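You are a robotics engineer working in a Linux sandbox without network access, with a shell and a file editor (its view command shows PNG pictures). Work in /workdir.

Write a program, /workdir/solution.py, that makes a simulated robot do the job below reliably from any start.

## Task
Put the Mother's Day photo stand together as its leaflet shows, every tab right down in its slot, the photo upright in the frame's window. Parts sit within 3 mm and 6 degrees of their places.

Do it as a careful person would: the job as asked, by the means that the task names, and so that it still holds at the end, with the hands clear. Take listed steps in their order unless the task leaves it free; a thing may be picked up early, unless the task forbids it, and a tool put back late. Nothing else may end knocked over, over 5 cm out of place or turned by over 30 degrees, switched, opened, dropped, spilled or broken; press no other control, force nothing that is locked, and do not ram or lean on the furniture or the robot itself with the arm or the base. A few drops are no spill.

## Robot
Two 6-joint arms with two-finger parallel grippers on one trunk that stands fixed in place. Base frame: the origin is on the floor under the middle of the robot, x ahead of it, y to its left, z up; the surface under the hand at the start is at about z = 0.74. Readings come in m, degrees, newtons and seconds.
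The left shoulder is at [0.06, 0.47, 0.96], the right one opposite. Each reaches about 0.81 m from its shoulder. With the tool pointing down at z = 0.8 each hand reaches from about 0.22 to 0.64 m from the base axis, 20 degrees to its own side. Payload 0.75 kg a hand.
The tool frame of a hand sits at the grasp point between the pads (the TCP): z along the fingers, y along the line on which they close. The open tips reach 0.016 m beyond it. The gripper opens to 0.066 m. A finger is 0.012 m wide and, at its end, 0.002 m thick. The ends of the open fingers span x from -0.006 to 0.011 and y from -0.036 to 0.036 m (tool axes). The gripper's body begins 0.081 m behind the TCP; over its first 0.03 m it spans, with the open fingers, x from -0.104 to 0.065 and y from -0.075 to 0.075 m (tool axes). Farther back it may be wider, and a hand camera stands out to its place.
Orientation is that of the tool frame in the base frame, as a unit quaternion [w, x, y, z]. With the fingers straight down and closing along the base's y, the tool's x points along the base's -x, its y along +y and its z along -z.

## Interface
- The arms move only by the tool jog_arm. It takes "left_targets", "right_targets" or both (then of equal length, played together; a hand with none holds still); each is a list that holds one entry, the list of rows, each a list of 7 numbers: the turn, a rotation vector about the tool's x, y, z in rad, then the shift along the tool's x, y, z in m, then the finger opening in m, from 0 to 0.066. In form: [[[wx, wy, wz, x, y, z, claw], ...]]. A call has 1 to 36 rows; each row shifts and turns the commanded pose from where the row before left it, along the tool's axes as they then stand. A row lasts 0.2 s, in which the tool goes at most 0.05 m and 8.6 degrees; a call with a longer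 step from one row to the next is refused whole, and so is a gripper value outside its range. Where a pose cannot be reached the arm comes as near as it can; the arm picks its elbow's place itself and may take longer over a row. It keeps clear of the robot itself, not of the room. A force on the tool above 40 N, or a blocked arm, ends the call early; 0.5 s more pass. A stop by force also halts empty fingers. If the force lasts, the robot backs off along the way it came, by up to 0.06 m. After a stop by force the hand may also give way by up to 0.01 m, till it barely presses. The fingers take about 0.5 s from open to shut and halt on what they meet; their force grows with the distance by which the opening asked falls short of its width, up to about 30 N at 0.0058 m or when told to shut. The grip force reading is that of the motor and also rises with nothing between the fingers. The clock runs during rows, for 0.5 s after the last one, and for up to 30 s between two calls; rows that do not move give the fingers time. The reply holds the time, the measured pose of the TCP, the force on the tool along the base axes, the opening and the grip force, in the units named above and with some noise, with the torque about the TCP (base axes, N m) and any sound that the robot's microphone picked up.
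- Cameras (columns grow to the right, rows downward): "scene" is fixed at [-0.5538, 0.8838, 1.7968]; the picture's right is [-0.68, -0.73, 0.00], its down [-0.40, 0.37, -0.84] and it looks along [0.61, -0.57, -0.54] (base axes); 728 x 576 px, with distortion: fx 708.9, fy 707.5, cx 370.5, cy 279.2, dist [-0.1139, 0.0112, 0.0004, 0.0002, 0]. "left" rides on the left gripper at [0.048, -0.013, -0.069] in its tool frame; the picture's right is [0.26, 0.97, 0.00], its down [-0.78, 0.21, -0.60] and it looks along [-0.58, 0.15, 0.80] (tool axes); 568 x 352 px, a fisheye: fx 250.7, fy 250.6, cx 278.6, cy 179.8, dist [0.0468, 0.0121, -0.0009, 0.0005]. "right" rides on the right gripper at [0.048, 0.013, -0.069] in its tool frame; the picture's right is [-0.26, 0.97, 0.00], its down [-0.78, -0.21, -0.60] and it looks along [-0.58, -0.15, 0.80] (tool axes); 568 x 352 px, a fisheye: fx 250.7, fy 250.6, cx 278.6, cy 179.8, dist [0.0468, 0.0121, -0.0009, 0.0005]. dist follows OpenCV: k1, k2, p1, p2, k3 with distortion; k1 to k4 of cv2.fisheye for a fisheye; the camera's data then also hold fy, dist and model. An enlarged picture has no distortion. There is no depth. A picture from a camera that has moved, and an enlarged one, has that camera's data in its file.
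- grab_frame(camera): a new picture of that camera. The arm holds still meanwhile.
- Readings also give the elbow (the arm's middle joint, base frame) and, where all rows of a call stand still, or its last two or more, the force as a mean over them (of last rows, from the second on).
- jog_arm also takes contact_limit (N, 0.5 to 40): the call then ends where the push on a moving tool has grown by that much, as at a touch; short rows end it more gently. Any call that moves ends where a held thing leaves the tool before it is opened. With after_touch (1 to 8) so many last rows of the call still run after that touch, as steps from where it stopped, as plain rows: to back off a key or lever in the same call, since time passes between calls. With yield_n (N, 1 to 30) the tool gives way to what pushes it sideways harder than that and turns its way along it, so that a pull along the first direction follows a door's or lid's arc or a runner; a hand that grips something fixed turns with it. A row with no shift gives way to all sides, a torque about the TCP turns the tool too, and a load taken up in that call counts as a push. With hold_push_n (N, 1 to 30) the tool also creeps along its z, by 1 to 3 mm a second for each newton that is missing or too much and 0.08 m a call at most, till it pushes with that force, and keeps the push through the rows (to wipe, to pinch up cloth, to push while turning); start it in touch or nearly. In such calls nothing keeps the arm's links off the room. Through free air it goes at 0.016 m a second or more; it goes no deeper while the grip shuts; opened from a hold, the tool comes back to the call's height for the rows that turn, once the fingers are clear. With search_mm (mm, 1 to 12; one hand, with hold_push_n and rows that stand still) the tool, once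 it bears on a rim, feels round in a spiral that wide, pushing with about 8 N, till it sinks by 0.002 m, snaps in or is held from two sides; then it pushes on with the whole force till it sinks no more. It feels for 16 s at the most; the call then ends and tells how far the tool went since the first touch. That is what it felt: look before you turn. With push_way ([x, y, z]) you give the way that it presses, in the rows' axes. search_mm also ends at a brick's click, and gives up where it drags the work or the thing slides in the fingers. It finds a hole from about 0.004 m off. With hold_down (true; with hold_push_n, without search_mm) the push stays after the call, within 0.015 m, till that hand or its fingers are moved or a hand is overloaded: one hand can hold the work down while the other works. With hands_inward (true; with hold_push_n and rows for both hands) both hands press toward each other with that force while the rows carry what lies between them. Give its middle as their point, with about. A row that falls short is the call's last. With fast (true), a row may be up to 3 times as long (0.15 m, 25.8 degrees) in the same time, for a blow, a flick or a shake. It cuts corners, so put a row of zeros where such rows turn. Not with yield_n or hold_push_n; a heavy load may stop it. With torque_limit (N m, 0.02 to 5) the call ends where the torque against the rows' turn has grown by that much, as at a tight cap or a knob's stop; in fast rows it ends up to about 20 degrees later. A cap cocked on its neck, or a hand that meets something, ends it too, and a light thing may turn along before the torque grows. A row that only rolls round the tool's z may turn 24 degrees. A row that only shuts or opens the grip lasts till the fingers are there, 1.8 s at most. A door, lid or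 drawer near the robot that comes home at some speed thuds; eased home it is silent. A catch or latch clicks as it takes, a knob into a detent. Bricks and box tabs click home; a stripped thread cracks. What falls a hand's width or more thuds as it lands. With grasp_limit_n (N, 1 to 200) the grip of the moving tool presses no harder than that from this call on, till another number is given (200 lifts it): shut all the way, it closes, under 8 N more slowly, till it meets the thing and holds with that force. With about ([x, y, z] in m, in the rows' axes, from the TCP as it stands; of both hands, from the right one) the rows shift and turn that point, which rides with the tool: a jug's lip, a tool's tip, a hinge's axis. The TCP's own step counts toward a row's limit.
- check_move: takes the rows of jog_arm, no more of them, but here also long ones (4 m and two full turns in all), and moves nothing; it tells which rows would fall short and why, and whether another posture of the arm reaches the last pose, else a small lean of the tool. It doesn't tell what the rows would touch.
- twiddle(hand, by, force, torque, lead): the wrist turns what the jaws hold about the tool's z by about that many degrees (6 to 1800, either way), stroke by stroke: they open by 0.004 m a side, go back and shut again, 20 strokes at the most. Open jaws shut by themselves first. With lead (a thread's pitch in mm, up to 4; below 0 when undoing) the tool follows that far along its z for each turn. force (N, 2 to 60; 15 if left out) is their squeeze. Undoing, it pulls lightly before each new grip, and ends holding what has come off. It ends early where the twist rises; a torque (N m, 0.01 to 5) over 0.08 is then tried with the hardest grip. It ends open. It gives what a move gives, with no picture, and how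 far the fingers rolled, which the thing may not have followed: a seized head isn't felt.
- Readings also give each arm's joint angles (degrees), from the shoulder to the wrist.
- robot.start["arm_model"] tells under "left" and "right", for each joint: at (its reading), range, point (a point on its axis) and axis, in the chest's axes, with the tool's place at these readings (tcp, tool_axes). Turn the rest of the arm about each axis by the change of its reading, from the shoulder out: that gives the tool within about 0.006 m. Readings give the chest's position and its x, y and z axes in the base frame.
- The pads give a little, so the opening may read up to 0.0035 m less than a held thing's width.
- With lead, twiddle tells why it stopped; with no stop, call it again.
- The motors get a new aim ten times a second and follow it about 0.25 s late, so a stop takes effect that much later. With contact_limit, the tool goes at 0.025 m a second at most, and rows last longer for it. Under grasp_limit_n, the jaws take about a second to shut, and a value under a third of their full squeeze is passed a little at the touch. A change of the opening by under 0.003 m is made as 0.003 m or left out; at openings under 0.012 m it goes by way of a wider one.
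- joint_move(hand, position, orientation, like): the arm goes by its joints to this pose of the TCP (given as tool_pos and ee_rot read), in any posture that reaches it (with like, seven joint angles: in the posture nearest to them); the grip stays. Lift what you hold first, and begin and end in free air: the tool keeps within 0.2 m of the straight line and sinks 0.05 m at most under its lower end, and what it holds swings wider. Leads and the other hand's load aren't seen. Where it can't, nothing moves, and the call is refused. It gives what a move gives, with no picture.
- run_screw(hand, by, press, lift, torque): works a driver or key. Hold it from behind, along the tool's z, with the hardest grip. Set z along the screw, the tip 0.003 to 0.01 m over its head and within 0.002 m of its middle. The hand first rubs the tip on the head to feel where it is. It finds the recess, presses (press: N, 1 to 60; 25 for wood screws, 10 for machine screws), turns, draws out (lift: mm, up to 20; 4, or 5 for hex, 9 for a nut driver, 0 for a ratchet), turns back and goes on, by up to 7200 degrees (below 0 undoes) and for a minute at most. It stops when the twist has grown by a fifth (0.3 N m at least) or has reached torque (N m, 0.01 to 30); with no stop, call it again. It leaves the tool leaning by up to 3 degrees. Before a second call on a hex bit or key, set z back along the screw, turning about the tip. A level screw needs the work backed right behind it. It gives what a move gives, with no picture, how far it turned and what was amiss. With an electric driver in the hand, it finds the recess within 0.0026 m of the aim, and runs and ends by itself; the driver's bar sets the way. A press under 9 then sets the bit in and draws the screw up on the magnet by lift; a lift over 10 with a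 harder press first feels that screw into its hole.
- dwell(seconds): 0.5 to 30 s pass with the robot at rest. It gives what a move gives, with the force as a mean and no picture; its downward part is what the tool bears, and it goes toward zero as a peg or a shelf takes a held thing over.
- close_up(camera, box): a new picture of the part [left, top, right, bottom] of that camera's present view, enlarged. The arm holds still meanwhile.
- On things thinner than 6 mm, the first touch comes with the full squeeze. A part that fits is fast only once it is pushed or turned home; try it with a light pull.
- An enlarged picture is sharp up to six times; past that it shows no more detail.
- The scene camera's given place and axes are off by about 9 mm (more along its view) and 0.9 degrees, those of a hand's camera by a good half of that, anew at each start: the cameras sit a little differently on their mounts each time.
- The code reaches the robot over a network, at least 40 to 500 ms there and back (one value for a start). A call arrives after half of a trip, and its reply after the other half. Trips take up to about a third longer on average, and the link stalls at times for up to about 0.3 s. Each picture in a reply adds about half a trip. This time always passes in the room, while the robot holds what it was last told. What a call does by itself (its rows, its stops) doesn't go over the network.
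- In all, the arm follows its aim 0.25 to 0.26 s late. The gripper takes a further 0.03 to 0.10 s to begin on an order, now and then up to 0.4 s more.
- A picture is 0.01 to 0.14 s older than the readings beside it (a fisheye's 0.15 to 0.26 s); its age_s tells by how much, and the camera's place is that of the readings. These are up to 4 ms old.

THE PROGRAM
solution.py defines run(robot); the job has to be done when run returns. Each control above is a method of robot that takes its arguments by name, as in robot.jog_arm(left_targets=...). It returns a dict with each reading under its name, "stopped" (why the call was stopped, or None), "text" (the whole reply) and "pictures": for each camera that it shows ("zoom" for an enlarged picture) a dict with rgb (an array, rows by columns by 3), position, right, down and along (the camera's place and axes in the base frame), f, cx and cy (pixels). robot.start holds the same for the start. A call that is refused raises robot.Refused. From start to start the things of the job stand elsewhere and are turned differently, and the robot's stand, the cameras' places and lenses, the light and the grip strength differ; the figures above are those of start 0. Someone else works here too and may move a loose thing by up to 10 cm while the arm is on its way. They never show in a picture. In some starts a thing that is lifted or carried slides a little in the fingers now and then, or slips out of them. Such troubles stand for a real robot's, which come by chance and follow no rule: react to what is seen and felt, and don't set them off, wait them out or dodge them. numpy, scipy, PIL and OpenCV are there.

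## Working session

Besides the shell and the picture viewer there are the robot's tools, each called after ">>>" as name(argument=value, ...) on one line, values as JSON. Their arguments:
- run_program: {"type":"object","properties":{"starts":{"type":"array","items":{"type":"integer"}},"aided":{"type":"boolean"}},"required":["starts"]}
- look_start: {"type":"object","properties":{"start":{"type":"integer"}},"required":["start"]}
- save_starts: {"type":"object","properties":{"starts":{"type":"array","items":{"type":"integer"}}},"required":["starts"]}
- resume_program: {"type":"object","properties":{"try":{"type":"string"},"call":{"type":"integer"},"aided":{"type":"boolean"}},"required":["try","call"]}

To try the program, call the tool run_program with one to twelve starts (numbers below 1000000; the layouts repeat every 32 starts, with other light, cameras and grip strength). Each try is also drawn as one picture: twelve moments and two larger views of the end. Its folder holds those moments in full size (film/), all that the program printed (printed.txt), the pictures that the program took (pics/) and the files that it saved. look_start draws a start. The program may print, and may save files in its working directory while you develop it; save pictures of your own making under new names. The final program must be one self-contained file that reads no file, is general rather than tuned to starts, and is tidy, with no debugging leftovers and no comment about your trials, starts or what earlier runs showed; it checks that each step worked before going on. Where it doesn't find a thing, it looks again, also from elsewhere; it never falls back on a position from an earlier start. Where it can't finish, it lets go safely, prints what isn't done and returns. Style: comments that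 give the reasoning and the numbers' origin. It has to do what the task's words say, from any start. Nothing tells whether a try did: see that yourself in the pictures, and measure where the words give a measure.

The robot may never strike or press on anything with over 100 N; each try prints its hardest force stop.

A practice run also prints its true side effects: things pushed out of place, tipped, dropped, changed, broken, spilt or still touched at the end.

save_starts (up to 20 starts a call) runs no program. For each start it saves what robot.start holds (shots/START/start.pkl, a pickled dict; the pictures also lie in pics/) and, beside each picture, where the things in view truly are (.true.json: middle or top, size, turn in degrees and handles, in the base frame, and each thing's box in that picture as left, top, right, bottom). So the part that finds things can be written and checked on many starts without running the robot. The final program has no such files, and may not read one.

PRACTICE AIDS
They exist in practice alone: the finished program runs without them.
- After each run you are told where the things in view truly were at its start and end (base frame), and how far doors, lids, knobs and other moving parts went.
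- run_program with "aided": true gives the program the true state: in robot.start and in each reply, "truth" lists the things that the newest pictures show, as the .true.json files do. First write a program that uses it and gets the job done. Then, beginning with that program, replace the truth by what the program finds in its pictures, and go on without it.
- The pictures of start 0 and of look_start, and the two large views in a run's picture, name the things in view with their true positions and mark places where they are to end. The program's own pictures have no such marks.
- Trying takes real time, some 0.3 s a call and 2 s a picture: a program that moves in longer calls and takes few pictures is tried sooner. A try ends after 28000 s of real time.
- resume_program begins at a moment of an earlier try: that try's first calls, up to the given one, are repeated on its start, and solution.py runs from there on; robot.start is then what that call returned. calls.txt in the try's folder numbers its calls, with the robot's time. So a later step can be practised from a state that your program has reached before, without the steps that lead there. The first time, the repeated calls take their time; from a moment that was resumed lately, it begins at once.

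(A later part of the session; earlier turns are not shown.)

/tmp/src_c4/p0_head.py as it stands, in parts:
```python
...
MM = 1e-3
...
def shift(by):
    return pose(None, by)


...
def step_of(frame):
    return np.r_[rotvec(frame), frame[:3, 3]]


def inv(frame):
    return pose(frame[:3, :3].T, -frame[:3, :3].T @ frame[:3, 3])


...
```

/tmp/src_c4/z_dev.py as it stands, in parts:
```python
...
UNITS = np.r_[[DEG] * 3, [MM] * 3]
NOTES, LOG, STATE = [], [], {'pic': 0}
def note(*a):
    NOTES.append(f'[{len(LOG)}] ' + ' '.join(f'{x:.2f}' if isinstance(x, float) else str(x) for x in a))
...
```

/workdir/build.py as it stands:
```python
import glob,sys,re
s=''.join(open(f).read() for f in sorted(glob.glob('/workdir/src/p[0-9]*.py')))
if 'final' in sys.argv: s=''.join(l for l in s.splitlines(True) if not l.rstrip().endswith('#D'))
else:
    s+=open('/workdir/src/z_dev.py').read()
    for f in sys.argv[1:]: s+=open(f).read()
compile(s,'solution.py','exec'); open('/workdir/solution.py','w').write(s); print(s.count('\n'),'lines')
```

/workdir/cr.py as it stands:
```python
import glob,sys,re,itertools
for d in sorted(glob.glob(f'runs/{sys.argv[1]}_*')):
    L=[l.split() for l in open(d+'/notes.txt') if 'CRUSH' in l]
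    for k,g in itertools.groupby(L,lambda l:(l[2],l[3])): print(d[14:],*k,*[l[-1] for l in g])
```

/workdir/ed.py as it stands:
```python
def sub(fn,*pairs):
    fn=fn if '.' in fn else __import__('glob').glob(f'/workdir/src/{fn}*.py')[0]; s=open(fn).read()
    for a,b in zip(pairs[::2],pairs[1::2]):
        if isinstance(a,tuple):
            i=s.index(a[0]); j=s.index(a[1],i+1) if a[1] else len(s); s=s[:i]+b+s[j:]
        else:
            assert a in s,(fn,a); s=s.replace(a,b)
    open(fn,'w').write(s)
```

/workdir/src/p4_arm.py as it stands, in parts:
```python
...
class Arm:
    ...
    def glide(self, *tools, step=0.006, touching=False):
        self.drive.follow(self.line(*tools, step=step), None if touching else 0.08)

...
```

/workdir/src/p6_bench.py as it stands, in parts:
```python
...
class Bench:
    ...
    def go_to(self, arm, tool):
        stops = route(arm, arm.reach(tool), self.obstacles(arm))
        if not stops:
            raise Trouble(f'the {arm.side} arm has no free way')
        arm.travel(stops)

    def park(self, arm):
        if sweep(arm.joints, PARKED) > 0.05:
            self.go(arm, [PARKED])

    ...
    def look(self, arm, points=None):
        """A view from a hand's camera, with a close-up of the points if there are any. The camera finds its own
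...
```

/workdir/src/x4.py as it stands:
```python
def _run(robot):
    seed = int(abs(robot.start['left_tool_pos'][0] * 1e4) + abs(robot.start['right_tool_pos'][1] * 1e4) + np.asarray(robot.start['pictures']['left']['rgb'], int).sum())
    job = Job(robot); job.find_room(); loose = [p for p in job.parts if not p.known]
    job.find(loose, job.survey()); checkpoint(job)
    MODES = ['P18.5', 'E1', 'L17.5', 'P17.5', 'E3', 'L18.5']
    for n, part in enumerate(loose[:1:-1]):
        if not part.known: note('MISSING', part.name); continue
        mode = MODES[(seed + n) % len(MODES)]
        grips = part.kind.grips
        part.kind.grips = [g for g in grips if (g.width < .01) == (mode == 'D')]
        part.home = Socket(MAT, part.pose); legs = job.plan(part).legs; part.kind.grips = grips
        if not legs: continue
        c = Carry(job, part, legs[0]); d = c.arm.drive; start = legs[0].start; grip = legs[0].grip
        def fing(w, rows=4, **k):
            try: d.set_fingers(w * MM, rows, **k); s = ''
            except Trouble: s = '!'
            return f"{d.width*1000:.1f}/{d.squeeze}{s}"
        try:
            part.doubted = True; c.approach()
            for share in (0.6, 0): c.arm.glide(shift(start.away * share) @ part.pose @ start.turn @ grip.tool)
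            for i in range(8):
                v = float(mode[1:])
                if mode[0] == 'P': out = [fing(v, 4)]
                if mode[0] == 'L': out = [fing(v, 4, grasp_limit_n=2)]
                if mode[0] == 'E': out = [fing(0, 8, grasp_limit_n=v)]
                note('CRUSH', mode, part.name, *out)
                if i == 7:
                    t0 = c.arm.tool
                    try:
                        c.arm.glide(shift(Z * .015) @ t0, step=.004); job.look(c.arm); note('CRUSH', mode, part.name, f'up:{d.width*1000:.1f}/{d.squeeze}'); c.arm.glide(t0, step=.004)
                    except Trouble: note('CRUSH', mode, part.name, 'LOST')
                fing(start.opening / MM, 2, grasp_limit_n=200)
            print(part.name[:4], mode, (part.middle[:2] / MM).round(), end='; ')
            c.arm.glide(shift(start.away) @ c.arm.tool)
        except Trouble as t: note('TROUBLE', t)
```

>>> run_program(starts=[0,6,7,13,24,25,32,39,56,57], aided=true)

```text
start 0: the program ran to its end; ended at 403 s after 130 calls; force stops 0; side effects: stand rose0 broken; stand rose2 broken; picture: runs/022_start0/film.png
truly, at the start (base frame, m): pocket frame middle [0.587, 0.259, 0.831], turned -90.0 degrees; mounted photo middle [0.504, 0.259, 0.81], turned -90.0 degrees; heart crest middle [0.417, 0.259, 0.779], turned -90.0 degrees; sloping strut middle [0.571, -0.341, 0.799], turned -90.0 degrees; navy dress form middle [0.587, -0.241, 0.84], turned -90.0 degrees; little sun hat middle [0.399, -0.004, 0.757], turned -91.0 degrees; letter m middle [0.497, -0.206, 0.772], turned -90.0 degrees; letter o middle [0.497, -0.336, 0.773], turned -90.0 degrees; letter m middle [0.497, -0.271, 0.772], turned -90.0 degrees; matchbox planter middle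 [0.342, -0.16, 0.763], turned 150.0 degrees; short paper rose middle [0.538, -0.162, 0.758], turned 113.0 degrees; short paper rose middle [0.363, -0.051, 0.758], turned 59.0 degrees; tall paper rose middle [0.376, -0.331, 0.755], turned -25.0 degrees; photo stand project board middle [0.462, -0.006, 0.753], turned -90.0 degrees; slotted base middle [0.502, -0.006, 0.759], turned -90.0 degrees
truly, at the end (base frame, m): pocket frame middle [0.587, 0.259, 0.831], turned -90.0 degrees; mounted photo middle [0.502, 0.259, 0.81], turned -90.0 degrees; heart crest middle [0.417, 0.259, 0.779], turned -90.0 degrees; sloping strut middle [0.571, -0.341, 0.799], turned -90.0 degrees; navy dress form middle [0.587, -0.241, 0.84], turned -90.0 degrees; little sun hat middle [0.399, -0.004, 0.757], turned -91.0 degrees; letter m middle [0.497, -0.206, 0.772], turned -90.0 degrees; letter o middle [0.497, -0.336, 0.773], turned -90.0 degrees; letter m middle [0.497, -0.271, 0.772], turned -90.0 degrees; matchbox planter middle [0.342, -0.16, 0.763], turned 150.0 degrees; short paper rose middle [0.539, -0.162, 0.758], turned 110.0 degrees; short paper rose middle [0.362, -0.05, 0.758], turned 57.0 degrees; tall paper rose middle [0.374, -0.325, 0.757], turned -20.0 degrees; photo stand project board middle [0.462, -0.006, 0.753], turned -90.0 degrees; slotted base middle [0.502, -0.006, 0.759], turned -90.0 degrees; photo stand leaflet middle [0.789, -0.055, 0.873], turned -84.0 degrees
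tall E1 [-125. -324.]; seco L17.5 [  36. -156.]; firs P17.5 [-141.  -44.]; 130 calls 455 s, cpu 46

start 6: the program ran to its end; ended at 330 s after 101 calls; force stops 0; side effects: stand rose2 broken; picture: runs/022_start6/film.png
truly, at the start (base frame, m): pocket frame middle [0.537, 0.259, 0.831], turned -90.0 degrees; mounted photo middle [0.454, 0.259, 0.81], turned -90.0 degrees; heart crest middle [0.367, 0.259, 0.779], turned -90.0 degrees; sloping strut middle [0.521, -0.341, 0.799], turned -90.0 degrees; navy dress form middle [0.537, -0.241, 0.84], turned -90.0 degrees; little sun hat middle [0.554, -0.055, 0.757], turned 179.0 degrees; letter m middle [0.447, -0.206, 0.772], turned -90.0 degrees; letter o middle [0.447, -0.336, 0.773], turned -90.0 degrees; letter m middle [0.447, -0.271, 0.772], turned -90.0 degrees; matchbox planter middle [0.311, -0.16, 0.763], turned 175.0 degrees; short paper rose middle [0.491, -0.204, 0.758], turned -46.0 degrees; short paper rose middle [0.295, 0.042, 0.758], turned -25.0 degrees; tall paper rose middle [0.403, -0.328, 0.755], turned 167.0 degrees; slotted base middle [0.452, -0.006, 0.759], turned -90.0 degrees; photo stand project board middle [0.412, -0.006, 0.753], turned -90.0 degrees; photo stand leaflet middle [0.724, 0.027, 0.873], turned -97.0 degrees
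truly, at the end (base frame, m): pocket frame middle [0.537, 0.259, 0.831], turned -90.0 degrees; mounted photo middle [0.454, 0.259, 0.81], turned -90.0 degrees; heart crest middle [0.367, 0.259, 0.779], turned -90.0 degrees; sloping strut middle [0.521, -0.341, 0.799], turned -90.0 degrees; navy dress form middle [0.537, -0.241, 0.84], turned -90.0 degrees; little sun hat middle [0.554, -0.055, 0.757], turned 179.0 degrees; letter m middle [0.447, -0.206, 0.772], turned -90.0 degrees; letter o middle [0.447, -0.336, 0.773], turned -90.0 degrees; letter m middle [0.447, -0.271, 0.772], turned -90.0 degrees; matchbox planter middle [0.311, -0.16, 0.763], turned 175.0 degrees; short paper rose middle [0.491, -0.204, 0.758], turned -46.0 degrees; short paper rose middle [0.293, 0.044, 0.758], turned -27.0 degrees; tall paper rose middle [0.405, -0.329, 0.757], turned 170.0 degrees; photo stand project board middle [0.412, -0.006, 0.753], turned -90.0 degrees; slotted base middle [0.452, -0.006, 0.759], turned -90.0 degrees; cardboard base middle [0.547, 0.469, 0.745], turned 96.0 degrees
tall L18.5 [ -49. -322.]; firs E1 [-156.   49.]; 101 calls 391 s, cpu 41

start 7: the program ran to its end; ended at 399 s after 128 calls; force stops 0; side effects: stand rose0 broken; stand rose1 broken; picture: runs/022_start7/film.png
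truly, at the start (base frame, m): pocket frame middle [0.537, 0.209, 0.831], turned -90.0 degrees; mounted photo middle [0.454, 0.209, 0.81], turned -90.0 degrees; heart crest middle [0.367, 0.209, 0.779], turned -90.0 degrees; sloping strut middle [0.521, -0.391, 0.799], turned -90.0 degrees; navy dress form middle [0.537, -0.291, 0.84], turned -90.0 degrees; little sun hat middle [0.335, -0.196, 0.757], turned -158.0 degrees; letter m middle [0.447, -0.256, 0.772], turned -90.0 degrees; letter o middle [0.447, -0.386, 0.773], turned -90.0 degrees; letter m middle [0.447, -0.321, 0.772], turned -90.0 degrees; matchbox planter middle [0.289, -0.118, 0.763], turned 47.0 degrees; short paper rose middle [0.337, -0.43, 0.758], turned -89.0 degrees; short paper rose middle [0.312, -0.287, 0.758], turned 121.0 degrees; tall paper rose middle [0.319, -0.34, 0.755], turned -31.0 degrees; photo stand project board middle [0.412, -0.056, 0.753], turned -90.0 degrees; slotted base middle [0.452, -0.056, 0.759], turned -90.0 degrees
truly, at the end (base frame, m): pocket frame middle [0.537, 0.209, 0.831], turned -90.0 degrees; mounted photo middle [0.454, 0.209, 0.81], turned -90.0 degrees; heart crest middle [0.367, 0.209, 0.779], turned -90.0 degrees; sloping strut middle [0.521, -0.391, 0.799], turned -90.0 degrees; navy dress form middle [0.537, -0.291, 0.84], turned -90.0 degrees; little sun hat middle [0.335, -0.196, 0.757], turned -158.0 degrees; letter m middle [0.447, -0.256, 0.772], turned -90.0 degrees; letter o middle [0.447, -0.386, 0.773], turned -90.0 degrees; letter m middle [0.447, -0.321, 0.772], turned -90.0 degrees; matchbox planter middle [0.289, -0.118, 0.763], turned 47.0 degrees; short paper rose middle [0.343, -0.432, 0.756], turned 108.0 degrees; short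 paper rose middle [0.312, -0.286, 0.758], turned 117.0 degrees; tall paper rose middle [0.32, -0.339, 0.755], turned -31.0 degrees; photo stand project board middle [0.412, -0.056, 0.753], turned -90.0 degrees; slotted base middle [0.452, -0.056, 0.759], turned -90.0 degrees; cardboard base middle [0.606, 0.465, 0.745], turned 90.0 degrees
tall E1 [-131. -281.]; seco L17.5 [-112. -374.]; firs P17.5 [-140. -231.]; 128 calls 474 s, cpu 45

start 13: the program ran to its end; ended at 365 s after 125 calls; force stops 0; side effects: stand rose2 broken; picture: runs/022_start13/film.png
truly, at the start (base frame, m): pocket frame middle [0.587, 0.259, 0.831], turned -90.0 degrees; mounted photo middle [0.504, 0.259, 0.81], turned -90.0 degrees; heart crest middle [0.417, 0.259, 0.779], turned -90.0 degrees; sloping strut middle [0.571, -0.341, 0.799], turned -90.0 degrees; navy dress form middle [0.587, -0.241, 0.84], turned -90.0 degrees; little sun hat middle [0.284, -0.156, 0.755], turned 104.0 degrees; letter m middle [0.497, -0.206, 0.772], turned -90.0 degrees; letter o middle [0.497, -0.336, 0.773], turned -90.0 degrees; letter m middle [0.497, -0.271, 0.772], turned -90.0 degrees; matchbox planter middle [0.366, 0.199, 0.763], turned 179.0 degrees; short paper rose middle [0.45, -0.374, 0.758], turned -89.0 degrees; short paper rose middle [0.471, -0.168, 0.758], turned -179.0 degrees; tall paper rose middle [0.386, -0.348, 0.755], turned 29.0 degrees; photo stand project board middle [0.462, -0.006, 0.753], turned -90.0 degrees; slotted base middle [0.502, -0.006, 0.759], turned -90.0 degrees; photo stand leaflet middle [0.767, 0.015, 0.873], turned -91.0 degrees
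truly, at the end (base frame, m): pocket frame middle [0.587, 0.259, 0.831], turned -90.0 degrees; mounted photo middle [0.502, 0.259, 0.81], turned -90.0 degrees; heart crest middle [0.417, 0.259, 0.779], turned -90.0 degrees; sloping strut middle [0.571, -0.341, 0.799], turned -90.0 degrees; navy dress form middle [0.587, -0.241, 0.84], turned -90.0 degrees; little sun hat middle [0.284, -0.156, 0.755], turned 104.0 degrees; letter m middle [0.497, -0.206, 0.772], turned -90.0 degrees; letter o middle [0.497, -0.336, 0.773], turned -90.0 degrees; letter m middle [0.497, -0.271, 0.772], turned -90.0 degrees; matchbox planter middle [0.366, 0.199, 0.763], turned 179.0 degrees; short paper rose middle [0.453, -0.373, 0.758], turned -91.0 degrees; short paper rose middle [0.471, -0.169, 0.758], turned -177.0 degrees; tall paper rose middle [0.39, -0.346, 0.756], turned -120.0 degrees; photo stand project board middle [0.462, -0.006, 0.753], turned -90.0 degrees; slotted base middle [0.502, -0.006, 0.759], turned -90.0 degrees; photo stand leaflet middle [0.767, 0.015, 0.873], turned -91.0 degrees
tall L18.5 [-116. -341.]; seco P18.5 [ -49. -368.]; firs E1 [ -31. -163.]; 125 calls 403 s, cpu 40

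start 24: the program ran to its end; ended at 365 s after 129 calls; force stops 0; side effects: stand rose0 broken; stand rose1 broken; picture: runs/022_start24/film.png
truly, at the start (base frame, m): pocket frame middle [0.587, 0.259, 0.831], turned -90.0 degrees; mounted photo middle [0.504, 0.259, 0.81], turned -90.0 degrees; heart crest middle [0.417, 0.259, 0.779], turned -90.0 degrees; sloping strut middle [0.571, -0.341, 0.799], turned -90.0 degrees; navy dress form middle [0.587, -0.241, 0.84], turned -90.0 degrees; little sun hat middle [0.361, 0.307, 0.757], turned -167.0 degrees; letter m middle [0.497, -0.206, 0.772], turned -90.0 degrees; letter o middle [0.497, -0.336, 0.773], turned -90.0 degrees; letter m middle [0.497, -0.271, 0.772], turned -90.0 degrees; matchbox planter middle [0.374, -0.023, 0.763], turned 51.0 degrees; short paper rose middle [0.299, -0.258, 0.758], turned 172.0 degrees; short paper rose middle [0.358, -0.232, 0.758], turned 146.0 degrees; tall paper rose middle [0.371, -0.324, 0.755], turned 18.0 degrees; photo stand project board middle [0.462, -0.006, 0.753], turned -90.0 degrees; slotted base middle [0.502, -0.006, 0.759], turned -90.0 degrees
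truly, at the end (base frame, m): pocket frame middle [0.587, 0.259, 0.831], turned -90.0 degrees; mounted photo middle [0.502, 0.259, 0.81], turned -90.0 degrees; heart crest middle [0.417, 0.259, 0.779], turned -90.0 degrees; sloping strut middle [0.571, -0.341, 0.799], turned -90.0 degrees; navy dress form middle [0.587, -0.241, 0.84], turned -90.0 degrees; little sun hat middle [0.361, 0.307, 0.757], turned -167.0 degrees; letter m middle [0.497, -0.206, 0.772], turned -90.0 degrees; letter o middle [0.497, -0.336, 0.773], turned -90.0 degrees; letter m middle [0.497, -0.271, 0.772], turned -90.0 degrees; matchbox planter middle [0.374, -0.023, 0.763], turned 51.0 degrees; short paper rose middle [0.298, -0.259, 0.758], turned 166.0 degrees; short paper rose middle [0.358, -0.235, 0.758], turned 148.0 degrees; tall paper rose middle [0.369, -0.322, 0.755], turned 19.0 degrees; photo stand project board middle [0.462, -0.006, 0.753], turned -90.0 degrees; slotted base middle [0.502, -0.006, 0.759], turned -90.0 degrees; cardboard base middle [0.631, 0.466, 0.745], turned 100.0 degrees
tall E1 [-131. -317.]; seco L17.5 [-203. -252.]; firs P17.5 [-144. -226.]; 129 calls 403 s, cpu 42

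start 25: the program ran to its end; ended at 412 s after 129 calls; force stops 0; side effects: none; picture: runs/022_start25/film.png
truly, at the start (base frame, m): pocket frame middle [0.587, 0.259, 0.831], turned -90.0 degrees; mounted photo middle [0.504, 0.259, 0.81], turned -90.0 degrees; heart crest middle [0.417, 0.259, 0.779], turned -90.0 degrees; sloping strut middle [0.571, -0.341, 0.799], turned -90.0 degrees; navy dress form middle [0.587, -0.241, 0.84], turned -90.0 degrees; little sun hat middle [0.34, 0.142, 0.757], turned -117.0 degrees; letter m middle [0.497, -0.206, 0.772], turned -90.0 degrees; letter o middle [0.497, -0.336, 0.773], turned -90.0 degrees; letter m middle [0.497, -0.271, 0.772], turned -90.0 degrees; matchbox planter middle [0.405, 0.069, 0.763], turned -139.0 degrees; short paper rose middle [0.316, -0.142, 0.758], turned -28.0 degrees; short paper rose middle [0.314, -0.292, 0.758], turned 95.0 degrees; tall paper rose middle [0.451, -0.208, 0.755], turned 1.0 degrees; photo stand project board middle [0.462, -0.006, 0.753], turned -90.0 degrees; slotted base middle [0.502, -0.006, 0.759], turned -90.0 degrees; photo stand leaflet middle [0.783, -0.093, 0.873], turned -100.0 degrees
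truly, at the end (base frame, m): pocket frame middle [0.587, 0.259, 0.831], turned -90.0 degrees; mounted photo middle [0.5, 0.259, 0.81], turned -90.0 degrees; heart crest middle [0.417, 0.259, 0.779], turned -90.0 degrees; sloping strut middle [0.571, -0.341, 0.799], turned -90.0 degrees; navy dress form middle [0.587, -0.241, 0.84], turned -90.0 degrees; little sun hat middle [0.34, 0.142, 0.757], turned -117.0 degrees; letter m middle [0.497, -0.206, 0.772], turned -90.0 degrees; letter o middle [0.497, -0.336, 0.773], turned -90.0 degrees; letter m middle [0.497, -0.271, 0.772], turned -90.0 degrees; matchbox planter middle [0.405, 0.069, 0.763], turned -139.0 degrees; short paper rose middle [0.317, -0.141, 0.758], turned -32.0 degrees; short paper rose middle [0.314, -0.294, 0.758], turned 97.0 degrees; tall paper rose middle [0.452, -0.209, 0.755], turned 2.0 degrees; photo stand project board middle [0.462, -0.006, 0.753], turned -90.0 degrees; slotted base middle [0.502, -0.006, 0.759], turned -90.0 degrees; cardboard base middle [0.585, 0.493, 0.745], turned 98.0 degrees
tall L18.5 [ -51. -202.]; seco P18.5 [-188. -286.]; firs E1 [-186. -135.]; 129 calls 465 s, cpu 43

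start 32: the program ran to its end; ended at 400 s after 131 calls; force stops 0; side effects: stand rose0 broken; stand rose1 broken; stand rose2 broken; picture: runs/022_start32/film.png
truly, at the start (base frame, m): pocket frame middle [0.587, 0.259, 0.831], turned -90.0 degrees; mounted photo middle [0.504, 0.259, 0.81], turned -90.0 degrees; heart crest middle [0.417, 0.259, 0.779], turned -90.0 degrees; sloping strut middle [0.571, -0.341, 0.799], turned -90.0 degrees; navy dress form middle [0.587, -0.241, 0.84], turned -90.0 degrees; little sun hat middle [0.399, -0.004, 0.757], turned -91.0 degrees; letter m middle [0.497, -0.206, 0.772], turned -90.0 degrees; letter o middle [0.497, -0.336, 0.773], turned -90.0 degrees; letter m middle [0.497, -0.271, 0.772], turned -90.0 degrees; matchbox planter middle [0.342, -0.16, 0.763], turned 150.0 degrees; short paper rose middle [0.538, -0.162, 0.758], turned 113.0 degrees; short paper rose middle [0.363, -0.051, 0.758], turned 59.0 degrees; tall paper rose middle [0.376, -0.331, 0.755], turned -25.0 degrees; photo stand project board middle [0.462, -0.006, 0.753], turned -90.0 degrees; slotted base middle [0.502, -0.006, 0.759], turned -90.0 degrees
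truly, at the end (base frame, m): pocket frame middle [0.587, 0.259, 0.831], turned -90.0 degrees; mounted photo middle [0.501, 0.259, 0.81], turned -90.0 degrees; heart crest middle [0.417, 0.259, 0.779], turned -90.0 degrees; sloping strut middle [0.571, -0.341, 0.799], turned -90.0 degrees; navy dress form middle [0.587, -0.241, 0.84], turned -90.0 degrees; little sun hat middle [0.399, -0.004, 0.757], turned -91.0 degrees; letter m middle [0.497, -0.206, 0.772], turned -90.0 degrees; letter o middle [0.497, -0.336, 0.773], turned -90.0 degrees; letter m middle [0.497, -0.271, 0.772], turned -90.0 degrees; matchbox planter middle [0.342, -0.16, 0.763], turned 150.0 degrees; short paper rose middle [0.539, -0.162, 0.758], turned 114.0 degrees; short paper rose middle [0.363, -0.054, 0.758], turned 56.0 degrees; tall paper rose middle [0.376, -0.333, 0.757], turned -28.0 degrees; photo stand project board middle [0.462, -0.006, 0.753], turned -90.0 degrees; slotted base middle [0.502, -0.006, 0.759], turned -90.0 degrees; photo stand leaflet middle [0.789, -0.055, 0.873], turned -84.0 degrees
tall E1 [-125. -323.]; seco L17.5 [  35. -156.]; firs P17.5 [-139.  -45.]; 131 calls 462 s, cpu 43

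start 39: the program ran to its end; ended at 394 s after 131 calls; force stops 0; side effects: stand rose1 broken; stand rose2 broken; picture: runs/022_start39/film.png
truly, at the start (base frame, m): pocket frame middle [0.537, 0.209, 0.831], turned -90.0 degrees; mounted photo middle [0.454, 0.209, 0.81], turned -90.0 degrees; heart crest middle [0.367, 0.209, 0.779], turned -90.0 degrees; sloping strut middle [0.521, -0.391, 0.799], turned -90.0 degrees; navy dress form middle [0.537, -0.291, 0.84], turned -90.0 degrees; little sun hat middle [0.335, -0.196, 0.757], turned -158.0 degrees; letter m middle [0.447, -0.256, 0.772], turned -90.0 degrees; letter o middle [0.447, -0.386, 0.773], turned -90.0 degrees; letter m middle [0.447, -0.321, 0.772], turned -90.0 degrees; matchbox planter middle [0.289, -0.118, 0.763], turned 47.0 degrees; short paper rose middle [0.337, -0.43, 0.758], turned -89.0 degrees; short paper rose middle [0.312, -0.287, 0.758], turned 121.0 degrees; tall paper rose middle [0.319, -0.34, 0.755], turned -31.0 degrees; slotted base middle [0.452, -0.056, 0.759], turned -90.0 degrees; photo stand project board middle [0.412, -0.056, 0.753], turned -90.0 degrees; photo stand leaflet middle [0.731, -0.103, 0.873], turned -99.0 degrees
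truly, at the end (base frame, m): pocket frame middle [0.537, 0.209, 0.831], turned -90.0 degrees; mounted photo middle [0.454, 0.209, 0.81], turned -90.0 degrees; heart crest middle [0.367, 0.209, 0.779], turned -90.0 degrees; sloping strut middle [0.521, -0.391, 0.799], turned -90.0 degrees; navy dress form middle [0.537, -0.291, 0.84], turned -90.0 degrees; little sun hat middle [0.335, -0.196, 0.757], turned -158.0 degrees; letter m middle [0.447, -0.256, 0.772], turned -90.0 degrees; letter o middle [0.447, -0.386, 0.773], turned -90.0 degrees; letter m middle [0.447, -0.321, 0.772], turned -90.0 degrees; matchbox planter middle [0.289, -0.118, 0.763], turned 47.0 degrees; short paper rose middle [0.341, -0.427, 0.758], turned -89.0 degrees; short paper rose middle [0.312, -0.288, 0.758], turned 117.0 degrees; tall paper rose middle [0.319, -0.339, 0.757], turned -30.0 degrees; photo stand project board middle [0.412, -0.056, 0.753], turned -90.0 degrees; slotted base middle [0.452, -0.056, 0.759], turned -90.0 degrees; cardboard base middle [0.606, 0.465, 0.745], turned 90.0 degrees
tall L17.5 [-132. -283.]; seco P17.5 [-112. -374.]; firs E3 [-140. -231.]; 131 calls 431 s, cpu 42

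start 56: the program ran to its end; ended at 383 s after 129 calls; force stops 0; side effects: stand rose0 broken; stand rose1 broken; stand rose2 broken; picture: runs/022_start56/film.png
truly, at the start (base frame, m): pocket frame middle [0.587, 0.259, 0.831], turned -90.0 degrees; mounted photo middle [0.504, 0.259, 0.81], turned -90.0 degrees; heart crest middle [0.417, 0.259, 0.779], turned -90.0 degrees; sloping strut middle [0.571, -0.341, 0.799], turned -90.0 degrees; navy dress form middle [0.587, -0.241, 0.84], turned -90.0 degrees; little sun hat middle [0.361, 0.307, 0.757], turned -167.0 degrees; letter m middle [0.497, -0.206, 0.772], turned -90.0 degrees; letter o middle [0.497, -0.336, 0.773], turned -90.0 degrees; letter m middle [0.497, -0.271, 0.772], turned -90.0 degrees; matchbox planter middle [0.374, -0.023, 0.763], turned 51.0 degrees; short paper rose middle [0.299, -0.258, 0.758], turned 172.0 degrees; short paper rose middle [0.358, -0.232, 0.758], turned 146.0 degrees; tall paper rose middle [0.371, -0.324, 0.755], turned 18.0 degrees; photo stand project board middle [0.462, -0.006, 0.753], turned -90.0 degrees; slotted base middle [0.502, -0.006, 0.759], turned -90.0 degrees
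truly, at the end (base frame, m): pocket frame middle [0.587, 0.259, 0.831], turned -90.0 degrees; mounted photo middle [0.5, 0.259, 0.81], turned -90.0 degrees; heart crest middle [0.417, 0.259, 0.779], turned -90.0 degrees; sloping strut middle [0.571, -0.341, 0.799], turned -90.0 degrees; navy dress form middle [0.587, -0.241, 0.84], turned -90.0 degrees; little sun hat middle [0.361, 0.307, 0.757], turned -167.0 degrees; letter m middle [0.497, -0.206, 0.772], turned -90.0 degrees; letter o middle [0.497, -0.336, 0.773], turned -90.0 degrees; letter m middle [0.497, -0.271, 0.772], turned -90.0 degrees; matchbox planter middle [0.374, -0.023, 0.763], turned 52.0 degrees; short paper rose middle [0.301, -0.261, 0.758], turned 169.0 degrees; short paper rose middle [0.358, -0.231, 0.758], turned 147.0 degrees; tall paper rose middle [0.373, -0.323, 0.755], turned 18.0 degrees; photo stand project board middle [0.462, -0.006, 0.753], turned -90.0 degrees; slotted base middle [0.502, -0.006, 0.759], turned -90.0 degrees; cardboard base middle [0.631, 0.466, 0.745], turned 100.0 degrees
tall P18.5 [-131. -318.]; seco E1 [-144. -226.]; firs L17.5 [-204. -252.]; 129 calls 432 s, cpu 44

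start 57: the program ran to its end; ended at 360 s after 127 calls; force stops 0; side effects: stand rose0 broken; stand rose1 broken; stand rose2 broken; picture: runs/022_start57/film.png
truly, at the start (base frame, m): pocket frame middle [0.587, 0.259, 0.831], turned -90.0 degrees; mounted photo middle [0.504, 0.259, 0.81], turned -90.0 degrees; heart crest middle [0.417, 0.259, 0.779], turned -90.0 degrees; sloping strut middle [0.571, -0.341, 0.799], turned -90.0 degrees; navy dress form middle [0.587, -0.241, 0.84], turned -90.0 degrees; little sun hat middle [0.34, 0.142, 0.757], turned -117.0 degrees; letter m middle [0.497, -0.206, 0.772], turned -90.0 degrees; letter o middle [0.497, -0.336, 0.773], turned -90.0 degrees; letter m middle [0.497, -0.271, 0.772], turned -90.0 degrees; matchbox planter middle [0.405, 0.069, 0.763], turned -139.0 degrees; short paper rose middle [0.316, -0.142, 0.758], turned -28.0 degrees; short paper rose middle [0.314, -0.292, 0.758], turned 95.0 degrees; tall paper rose middle [0.451, -0.208, 0.755], turned 1.0 degrees; photo stand project board middle [0.462, -0.006, 0.753], turned -90.0 degrees; slotted base middle [0.502, -0.006, 0.759], turned -90.0 degrees
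truly, at the end (base frame, m): pocket frame middle [0.587, 0.259, 0.831], turned -90.0 degrees; mounted photo middle [0.504, 0.259, 0.81], turned -90.0 degrees; sloping strut middle [0.571, -0.341, 0.799], turned -90.0 degrees; navy dress form middle [0.587, -0.241, 0.84], turned -90.0 degrees; little sun hat middle [0.34, 0.142, 0.757], turned -117.0 degrees; letter m middle [0.497, -0.206, 0.772], turned -90.0 degrees; letter o middle [0.497, -0.336, 0.773], turned -90.0 degrees; letter m middle [0.497, -0.271, 0.772], turned -90.0 degrees; matchbox planter middle [0.405, 0.069, 0.763], turned -139.0 degrees; short paper rose middle [0.308, -0.137, 0.753], turned 145.0 degrees; short paper rose middle [0.313, -0.293, 0.758], turned 98.0 degrees; tall paper rose middle [0.462, -0.206, 0.756], turned -12.0 degrees; photo stand project board middle [0.462, -0.006, 0.753], turned -90.0 degrees; slotted base middle [0.502, -0.006, 0.759], turned -90.0 degrees; cardboard base middle [0.585, 0.493, 0.745], turned 98.0 degrees
tall L17.5 [ -51. -202.]; seco P17.5 [-188. -286.]; firs E3 [-186. -135.]; 127 calls 419 s, cpu 44
```

```bash
cd /workdir && python3 cr.py 022 | sort -k2,2
```

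```text
0 E1 tall 18.2/0.9 14.1/2.8 15.4/1.8 14.4/4.1 14.4/3.1 12.2/2.4 15.4/1.9 15.7/1.0 up:15.7/1.7
13 E1 first 18.0/1.5 18.3/1.1 18.6/1.4 18.3/0.8 18.6/1.2 18.8/1.1 18.3/1.7 18.6/1.6 up:18.6/1.1
24 E1 tall 16.0/2.9 14.3/3.7 17.6/0.6 14.7/2.6 17.0/0.6 17.2/1.0 17.4/1.1 17.6/0.6 up:17.6/0.5
25 E1 first 18.0/0.9 18.3/1.2 18.5/0.5 18.7/0.8 18.0/1.3 18.3/1.0 18.5/0.9 17.9/0.8 up:17.9/1.1
32 E1 tall 18.2/0.2 18.5/0.9 14.3/8.0 14.6/2.4 14.0/2.9 11.4/2.2 12.5/2.8 14.8/0.9 up:14.8/0.8
56 E1 second 14.8/6.5 13.6/2.3 13.4/2.9 13.8/2.1 13.8/2.5 13.9/2.2 12.6/3.0 14.6/0.9 up:14.6/1.0
6 E1 first 18.0/1.6 18.3/1.2 18.6/0.9 18.0/1.3 14.7/2.8 14.1/3.5 16.5/1.4 14.1/3.1 up:14.1/3.3
7 E1 tall 18.3/0.3 18.6/0.8 15.7/2.8 18.3/0.9 18.6/0.9 17.4/1.4 15.9/1.9 18.3/1.1 up:18.3/0.6
39 E3 first 14.3/3.5 15.9/1.2 15.2/2.5 14.0/3.2 13.8/3.5 13.3/3.6 13.8/2.7 13.1/3.4 up:13.1/3.5
57 E3 first 15.7/3.0 15.7/2.6 15.9/2.4 15.9/2.6 9.3/19.1 6.7/3.7 6.7/5.1 6.7/5.4 up:6.7/5.5
0 L17.5 second 17.6/0.7! 17.9/1.3! 17.3/0.1! 16.3/0.0 16.3/0.0 17.3/0.0 17.3/0.0 16.3/0.0 up:16.3/0.1
24 L17.5 second 17.6/0.1! 17.8/0.0 16.2/0.6 18.1/0.0 18.1/0.1 18.1/0.1 16.2/0.6 18.3/0.1 up:18.3/0.0
32 L17.5 second 17.9/0.8! 17.7/1.3! 17.7/1.0! 17.9/1.0! 17.4/1.4! 17.7/0.0! 17.7/0.2 18.7/0.0 up:18.7/0.1
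39 L17.5 tall 17.3/0.1! 16.3/0.0 18.4/0.1 18.4/0.0 16.6/0.2 17.7/0.0 17.7/0.1 17.7/0.0 up:17.7/0.0
56 L17.5 first 17.9/0.7! 14.6/2.9! 16.2/0.2 17.2/0.1 16.3/0.2 16.5/0.7 16.7/0.2 18.7/0.0 up:18.7/0.0
57 L17.5 tall 18.0/0.1! 15.9/0.4 18.0/0.1 18.0/0.0 16.2/0.4 18.0/0.0 18.0/0.1 18.0/0.0 up:18.0/0.0
7 L17.5 second 17.7/1.3! 14.8/19.1! 16.2/1.0 17.1/1.0! 17.4/0.6! 17.1/1.3! 17.7/0.4! 17.4/1.6! up:17.4/0.9
13 L18.5 tall 18.3/1.1! 18.6/1.1 18.3/1.3! 18.6/1.4! 18.0/1.7! 18.6/1.0! 18.6/1.0 18.8/0.2! up:18.8/0.1
25 L18.5 tall 17.7/1.3! 18.6/0.1! 17.8/0.7 18.0/0.2 19.6/0.0 17.8/0.0 18.0/0.2 18.1/0.2 up:18.1/0.0
6 L18.5 tall 18.6/1.2! 18.6/0.1! 17.7/0.2 17.7/0.3 17.7/0.1 17.7/0.1 17.7/0.0 17.7/0.0 up:17.7/0.1
0 P17.5 first 17.9/0.6 16.3/2.4! 17.6/1.1! 16.6/1.7! 17.0/1.6! 17.6/1.2! 17.0/1.7! 16.6/2.1! up:16.6/1.9
24 P17.5 first 18.5/0.1! 17.2/0.3! 17.4/0.5 17.4/0.3 17.6/0.1 17.6/0.6 17.6/0.6 17.8/0.1 up:17.8/0.1
32 P17.5 first 16.4/2.1! 16.9/1.5! 16.9/1.9! 15.9/2.6! 17.7/0.0! 18.7/0.0 17.7/0.3 17.9/0.4 up:17.9/0.0
39 P17.5 second 17.0/1.8! 17.0/1.4! 17.3/1.3! 17.5/0.8! 17.0/1.3! 17.5/1.1! 16.6/2.5! 16.8/1.1! up:16.8/1.5
57 P17.5 second 17.7/1.1! 17.4/0.1! 17.4/0.1 17.4/0.0 17.4/0.0 17.4/0.0 17.4/0.1 17.4/0.1 up:17.4/0.2
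7 P17.5 first 15.4/1.7! 15.7/1.2 17.7/0.9 18.0/0.6 18.0/0.0 18.0/0.4 18.0/0.1 18.0/0.0 up:18.0/0.1
13 P18.5 second 18.6/0.9! 18.0/0.0! 18.3/0.3 18.3/0.2 18.3/0.4 18.6/0.0 18.6/0.6 18.6/0.2 up:18.6/0.2
25 P18.5 second 18.4/1.2! 17.3/1.4! 18.4/1.0! 17.3/2.1! 18.4/0.9! 18.7/0.2! 18.7/0.0 18.7/0.0 up:18.7/0.2
56 P18.5 tall 17.7/1.3! 17.7/1.7! 17.7/1.0! 17.2/2.1! 17.7/1.4! 17.2/2.4! 18.9/0.0! 16.7/0.9 up:19.7/0.0
```

```bash
cd /workdir
cat > t8.py <<'E'
import pickle,glob,sys
for d in sys.argv[1:]:
    log,_,_=pickle.load(open(f'runs/{d}/log.pkl','rb')); out=[]
    for i,(nm,k,o) in enumerate(log):
        for s in('left','right'):
            if s+'_targets' in k and i>50:
                rows=k[s+'_targets'][0]
                if not any(any(r[:6]) for r in rows): out.append(f"{rows[0][6]*1000:.0f}L{k.get('grasp_limit_n','')}+{o['t']-log[i-1][2].get('t',0)-.2*len(rows)-.5:.1f}={o[s+'_width']*1000:.1f}/{o[s+'_grip_force']}".replace('L200','').replace('L+','+')+(('!'+o['stopped'][15]) if o['stopped'] else ''))
    print(d,*out)
E
python3 t8.py 022_start32 022_start57 022_start56 022_start13
```

```text
022_start32 28+250.8=28.1/0.0 0L1.0+0.8=18.2/0.2 28+0.4=28.3/0.0 0L1.0+0.7=18.5/0.9 28+0.4=27.6/0.0 0L1.0+1.3=14.3/8.0 28+0.2=27.8/0.0 0L1.0+0.8=14.6/2.4 28+0.2=27.8/0.1 0L1.0+1.3=14.0/2.9 28+0.3=28.1/0.1 0L1.0+1.5=11.4/2.2 28+0.2=27.8/0.1 0L1.0+1.5=12.5/2.8 28+0.7=27.6/0.1 0L1.0+1.0=14.8/0.9 28+0.4=27.8/0.0 23+0.4=22.9/0.0 18L2+0.7=17.9/0.8!3 23+0.4=22.9/0.1 18L2+0.2=17.7/1.3!4 23+0.5=22.6/0.2 18L2+0.3=17.7/1.0!4 23+0.1=22.9/0.0 18L2+0.3=17.9/1.0!4 23+0.4=22.9/0.0 18L2+0.7=17.4/1.4!4 23+0.3=23.4/0.1 18L2+0.9=17.7/0.0!4 23+0.2=22.6/0.1 18L2+0.4=17.7/0.2 23+0.3=22.6/0.0 18L2+0.4=18.7/0.0 23+0.4=22.6/0.0 28+0.6=27.8/0.1 18+-0.1=16.4/2.1!2 28+0.4=28.3/0.1 18+0.5=16.9/1.5!3 28+0.4=27.8/0.1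 18+0.0=16.9/1.9!3 28+0.4=27.8/0.1 18+-0.3=15.9/2.6!3 28+0.4=27.8/0.0 18+-0.1=17.7/0.0!2 28+0.1=27.8/0.0 18+1.1=18.7/0.0 28+0.4=27.8/0.0 18+4.9=17.7/0.3 28+0.4=27.8/0.0 18+4.9=17.9/0.4 28+0.4=26.3/0.1
022_start57 25+231.3=24.9/0.0 18L2+0.5=18.0/0.1!4 25+0.2=24.9/0.0 18L2+0.5=15.9/0.4 25+0.3=24.9/0.1 18L2+0.3=18.0/0.1 25+0.3=24.9/0.1 18L2+0.4=18.0/0.0 25+0.1=24.9/0.1 18L2+0.3=16.2/0.4 25+0.4=25.2/0.0 18L2+0.3=18.0/0.0 25+0.3=25.2/0.0 18L2+0.5=18.0/0.1 25+0.4=25.2/0.1 18L2+0.3=18.0/0.0 25+0.2=25.2/0.1 25+0.3=25.2/0.2 18+0.2=17.7/1.1!4 25+0.1=24.6/0.0 18+0.1=17.4/0.1!4 25+0.2=25.5/0.1 18+0.1=17.4/0.1 25+0.3=25.5/0.0 18+0.4=17.4/0.0 25+0.3=25.5/0.0 18+0.1=17.4/0.0 25+0.1=25.5/0.0 18+0.3=17.4/0.0 25+0.4=25.5/0.0 18+0.3=17.4/0.1 25+0.1=25.5/0.0 18+0.4=17.4/0.1 25+0.3=25.5/0.0 23+0.3=22.6/0.2 0L3.0+0.7=15.7/3.0 23+0.3=22.6/0.0 0L3.0+0.3=15.7/2.6 23+0.4=22.9/0.1 0L3.0+0.3=15.9/2.4 23+0.3=22.9/0.1 0L3.0+0.4=15.9/2.6 23+0.3=22.9/0.0 0L3.0+0.9=9.3/19.1 23+0.4=23.5/0.0 0L3.0+1.4=6.7/3.7 23+0.4=22.9/0.0 0L3.0+1.1=6.7/5.1 23+0.3=22.9/0.1 0L3.0+1.1=6.7/5.4 23+0.3=22.6/0.0
022_start56 23+251.2=23.0/0.0 18+0.5=17.7/1.3!3 23+0.4=22.6/0.0 18+-0.2=17.7/1.7!4 23+0.4=22.6/0.2 18+-0.1=17.7/1.0!3 23+0.4=22.6/0.1 18+-0.2=17.2/2.1!4 23+0.4=23.0/0.1 18+-0.1=17.7/1.4!3 23+0.4=22.8/0.0 18+-0.2=17.2/2.4!3 23+0.2=23.1/0.0 18+-0.1=18.9/0.0!3 23+0.1=23.0/0.0 18+0.4=16.7/0.9 23+0.2=22.4/0.2 28+0.6=28.4/0.1 0L1.0+1.3=14.8/6.5 28+0.1=27.9/0.0 0L1.0+1.3=13.6/2.3 28+0.4=27.9/0.0 0L1.0+1.3=13.4/2.9 28+0.2=27.5/0.1 0L1.0+0.9=13.8/2.1 28+0.2=27.9/0.0 0L1.0+1.3=13.8/2.5 28+0.3=27.9/0.1 0L1.0+1.3=13.9/2.2 28+0.4=28.1/0.1 0L1.0+1.3=12.6/3.0 28+0.3=27.5/0.1 0L1.0+1.3=14.6/0.9 28+0.4=27.5/0.1 32+0.5=31.6/0.2 18L2+0.9=17.9/0.7!4 32+0.3=32.0/0.0 18L2+1.4=14.6/2.9!4 32+0.2=32.1/0.0 18L2+1.0=16.2/0.2 32+0.3=32.1/0.0 18L2+1.0=17.2/0.1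 32+0.4=32.1/0.1 18L2+0.9=16.3/0.2 32+0.4=32.5/0.0 18L2+0.9=16.5/0.7 32+0.4=31.5/0.1 18L2+1.0=16.7/0.2 32+0.3=31.6/0.0 18L2+1.0=18.7/0.0 32+0.4=32.1/0.0
022_start13 18L2+0.8=18.3/1.1!4 28+0.1=28.4/0.0 18L2+0.5=18.6/1.1 28+0.3=27.5/0.0 18L2+0.3=18.3/1.3!3 28+0.3=28.1/0.1 18L2+0.5=18.6/1.4!4 28+0.3=27.5/0.0 18L2+0.3=18.0/1.7!3 28+0.1=28.1/0.1 18L2+0.4=18.6/1.0!4 28+0.3=28.4/0.1 18L2+0.6=18.6/1.0 28+0.3=27.8/0.0 18L2+0.4=18.8/0.2!4 28+0.3=28.4/0.5 28+0.3=28.1/0.1 18+0.0=18.6/0.9!4 28+0.3=27.5/0.0 18+-0.3=18.0/0.0!3 28+0.2=28.1/0.0 18+0.3=18.3/0.3 28+0.1=28.1/0.1 18+0.3=18.3/0.2 28+0.3=28.4/0.0 18+0.3=18.3/0.4 28+0.3=28.4/0.1 18+0.3=18.6/0.0 28+0.3=28.4/0.1 18+0.3=18.6/0.6 28+0.3=27.5/0.1 18+5.0=18.6/0.2 28+0.3=27.5/0.1 25+0.4=24.6/0.0 0L1.0+0.5=18.0/1.5 25+0.3=25.2/0.2 0L1.0+0.5=18.3/1.1 25+0.3=25.5/0.1 0L1.0+0.5=18.6/1.4 25+0.3=24.6/0.2 0L1.0+0.6=18.3/0.8 25+0.3=25.2/0.0 0L1.0+0.5=18.6/1.2 25+0.3=25.5/0.0 0L1.0+0.5=18.8/1.1 25+0.3=24.9/0.0 0L1.0+0.5=18.3/1.7 25+0.3=25.2/0.2 0L1.0+0.5=18.6/1.6 25+0.1=25.5/0.1
```

```bash
cd /workdir && python3 - <<'E'
from ed import sub
sub('src/x4.py', ("    MODES =","    for n, part"), "    MODES = ['W16', 'W17', 'W17.7']\n",
("            for share in (0.6","            print(part.name"), '''            t0 = part.pose @ start.turn @ grip.tool; up = shift(Z * .022) @ t0; v = float(mode[1:])
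            c.arm.glide(up)
            for i in range(6):
                for _ in range(4):
                    fing(v, 2)
                    if abs(d.width / MM - v) < .35: break
                    fing(v + 4 + _, 1)
                w = d.width / MM; s = ''
                try:
                    c.arm.glide(shift(Z * .016) @ t0, step=.002); c.arm.glide(t0, step=.002, touching=True)
                except Trouble: s = '!'
                note('CRUSH', mode, part.name, f'{w:.1f}>{d.width*1000:.1f}/{d.squeeze}{s}')
                note('  at', step_of(inv(t0) @ c.arm.tool) / UNITS, (c.arm.tool - t0)[:3, 3] / MM, d.force)
                try:
                    if i == 5:
                        c.arm.glide(shift(Z * .04) @ t0, step=.004); job.look(c.arm); n0 = len(LOG); q = c.arm.joints
                        c.arm.held, c.arm.hold = part, inv(t0) @ part.pose
                        job.park(c.arm); robot.dwell(seconds=20); job.look(c.arm); note('CRUSH', mode, part.name, f'p{n0},p{len(LOG)}')
                        job.go_to(c.arm, shift(Z * .04) @ t0); c.arm.held = None; c.arm.glide(t0, step=.004)
                except Trouble: note('CRUSH', mode, part.name, 'LOST'); c.arm.held = None
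                fing(start.opening / MM, 2); c.arm.glide(up)
'''
,"c.arm.glide(shift(start.away) @ c.arm.tool)","c.arm.glide(shift(Z * .03) @ c.arm.tool)")
E
python3 build.py src/x4.py
```

```text
1978 lines
```

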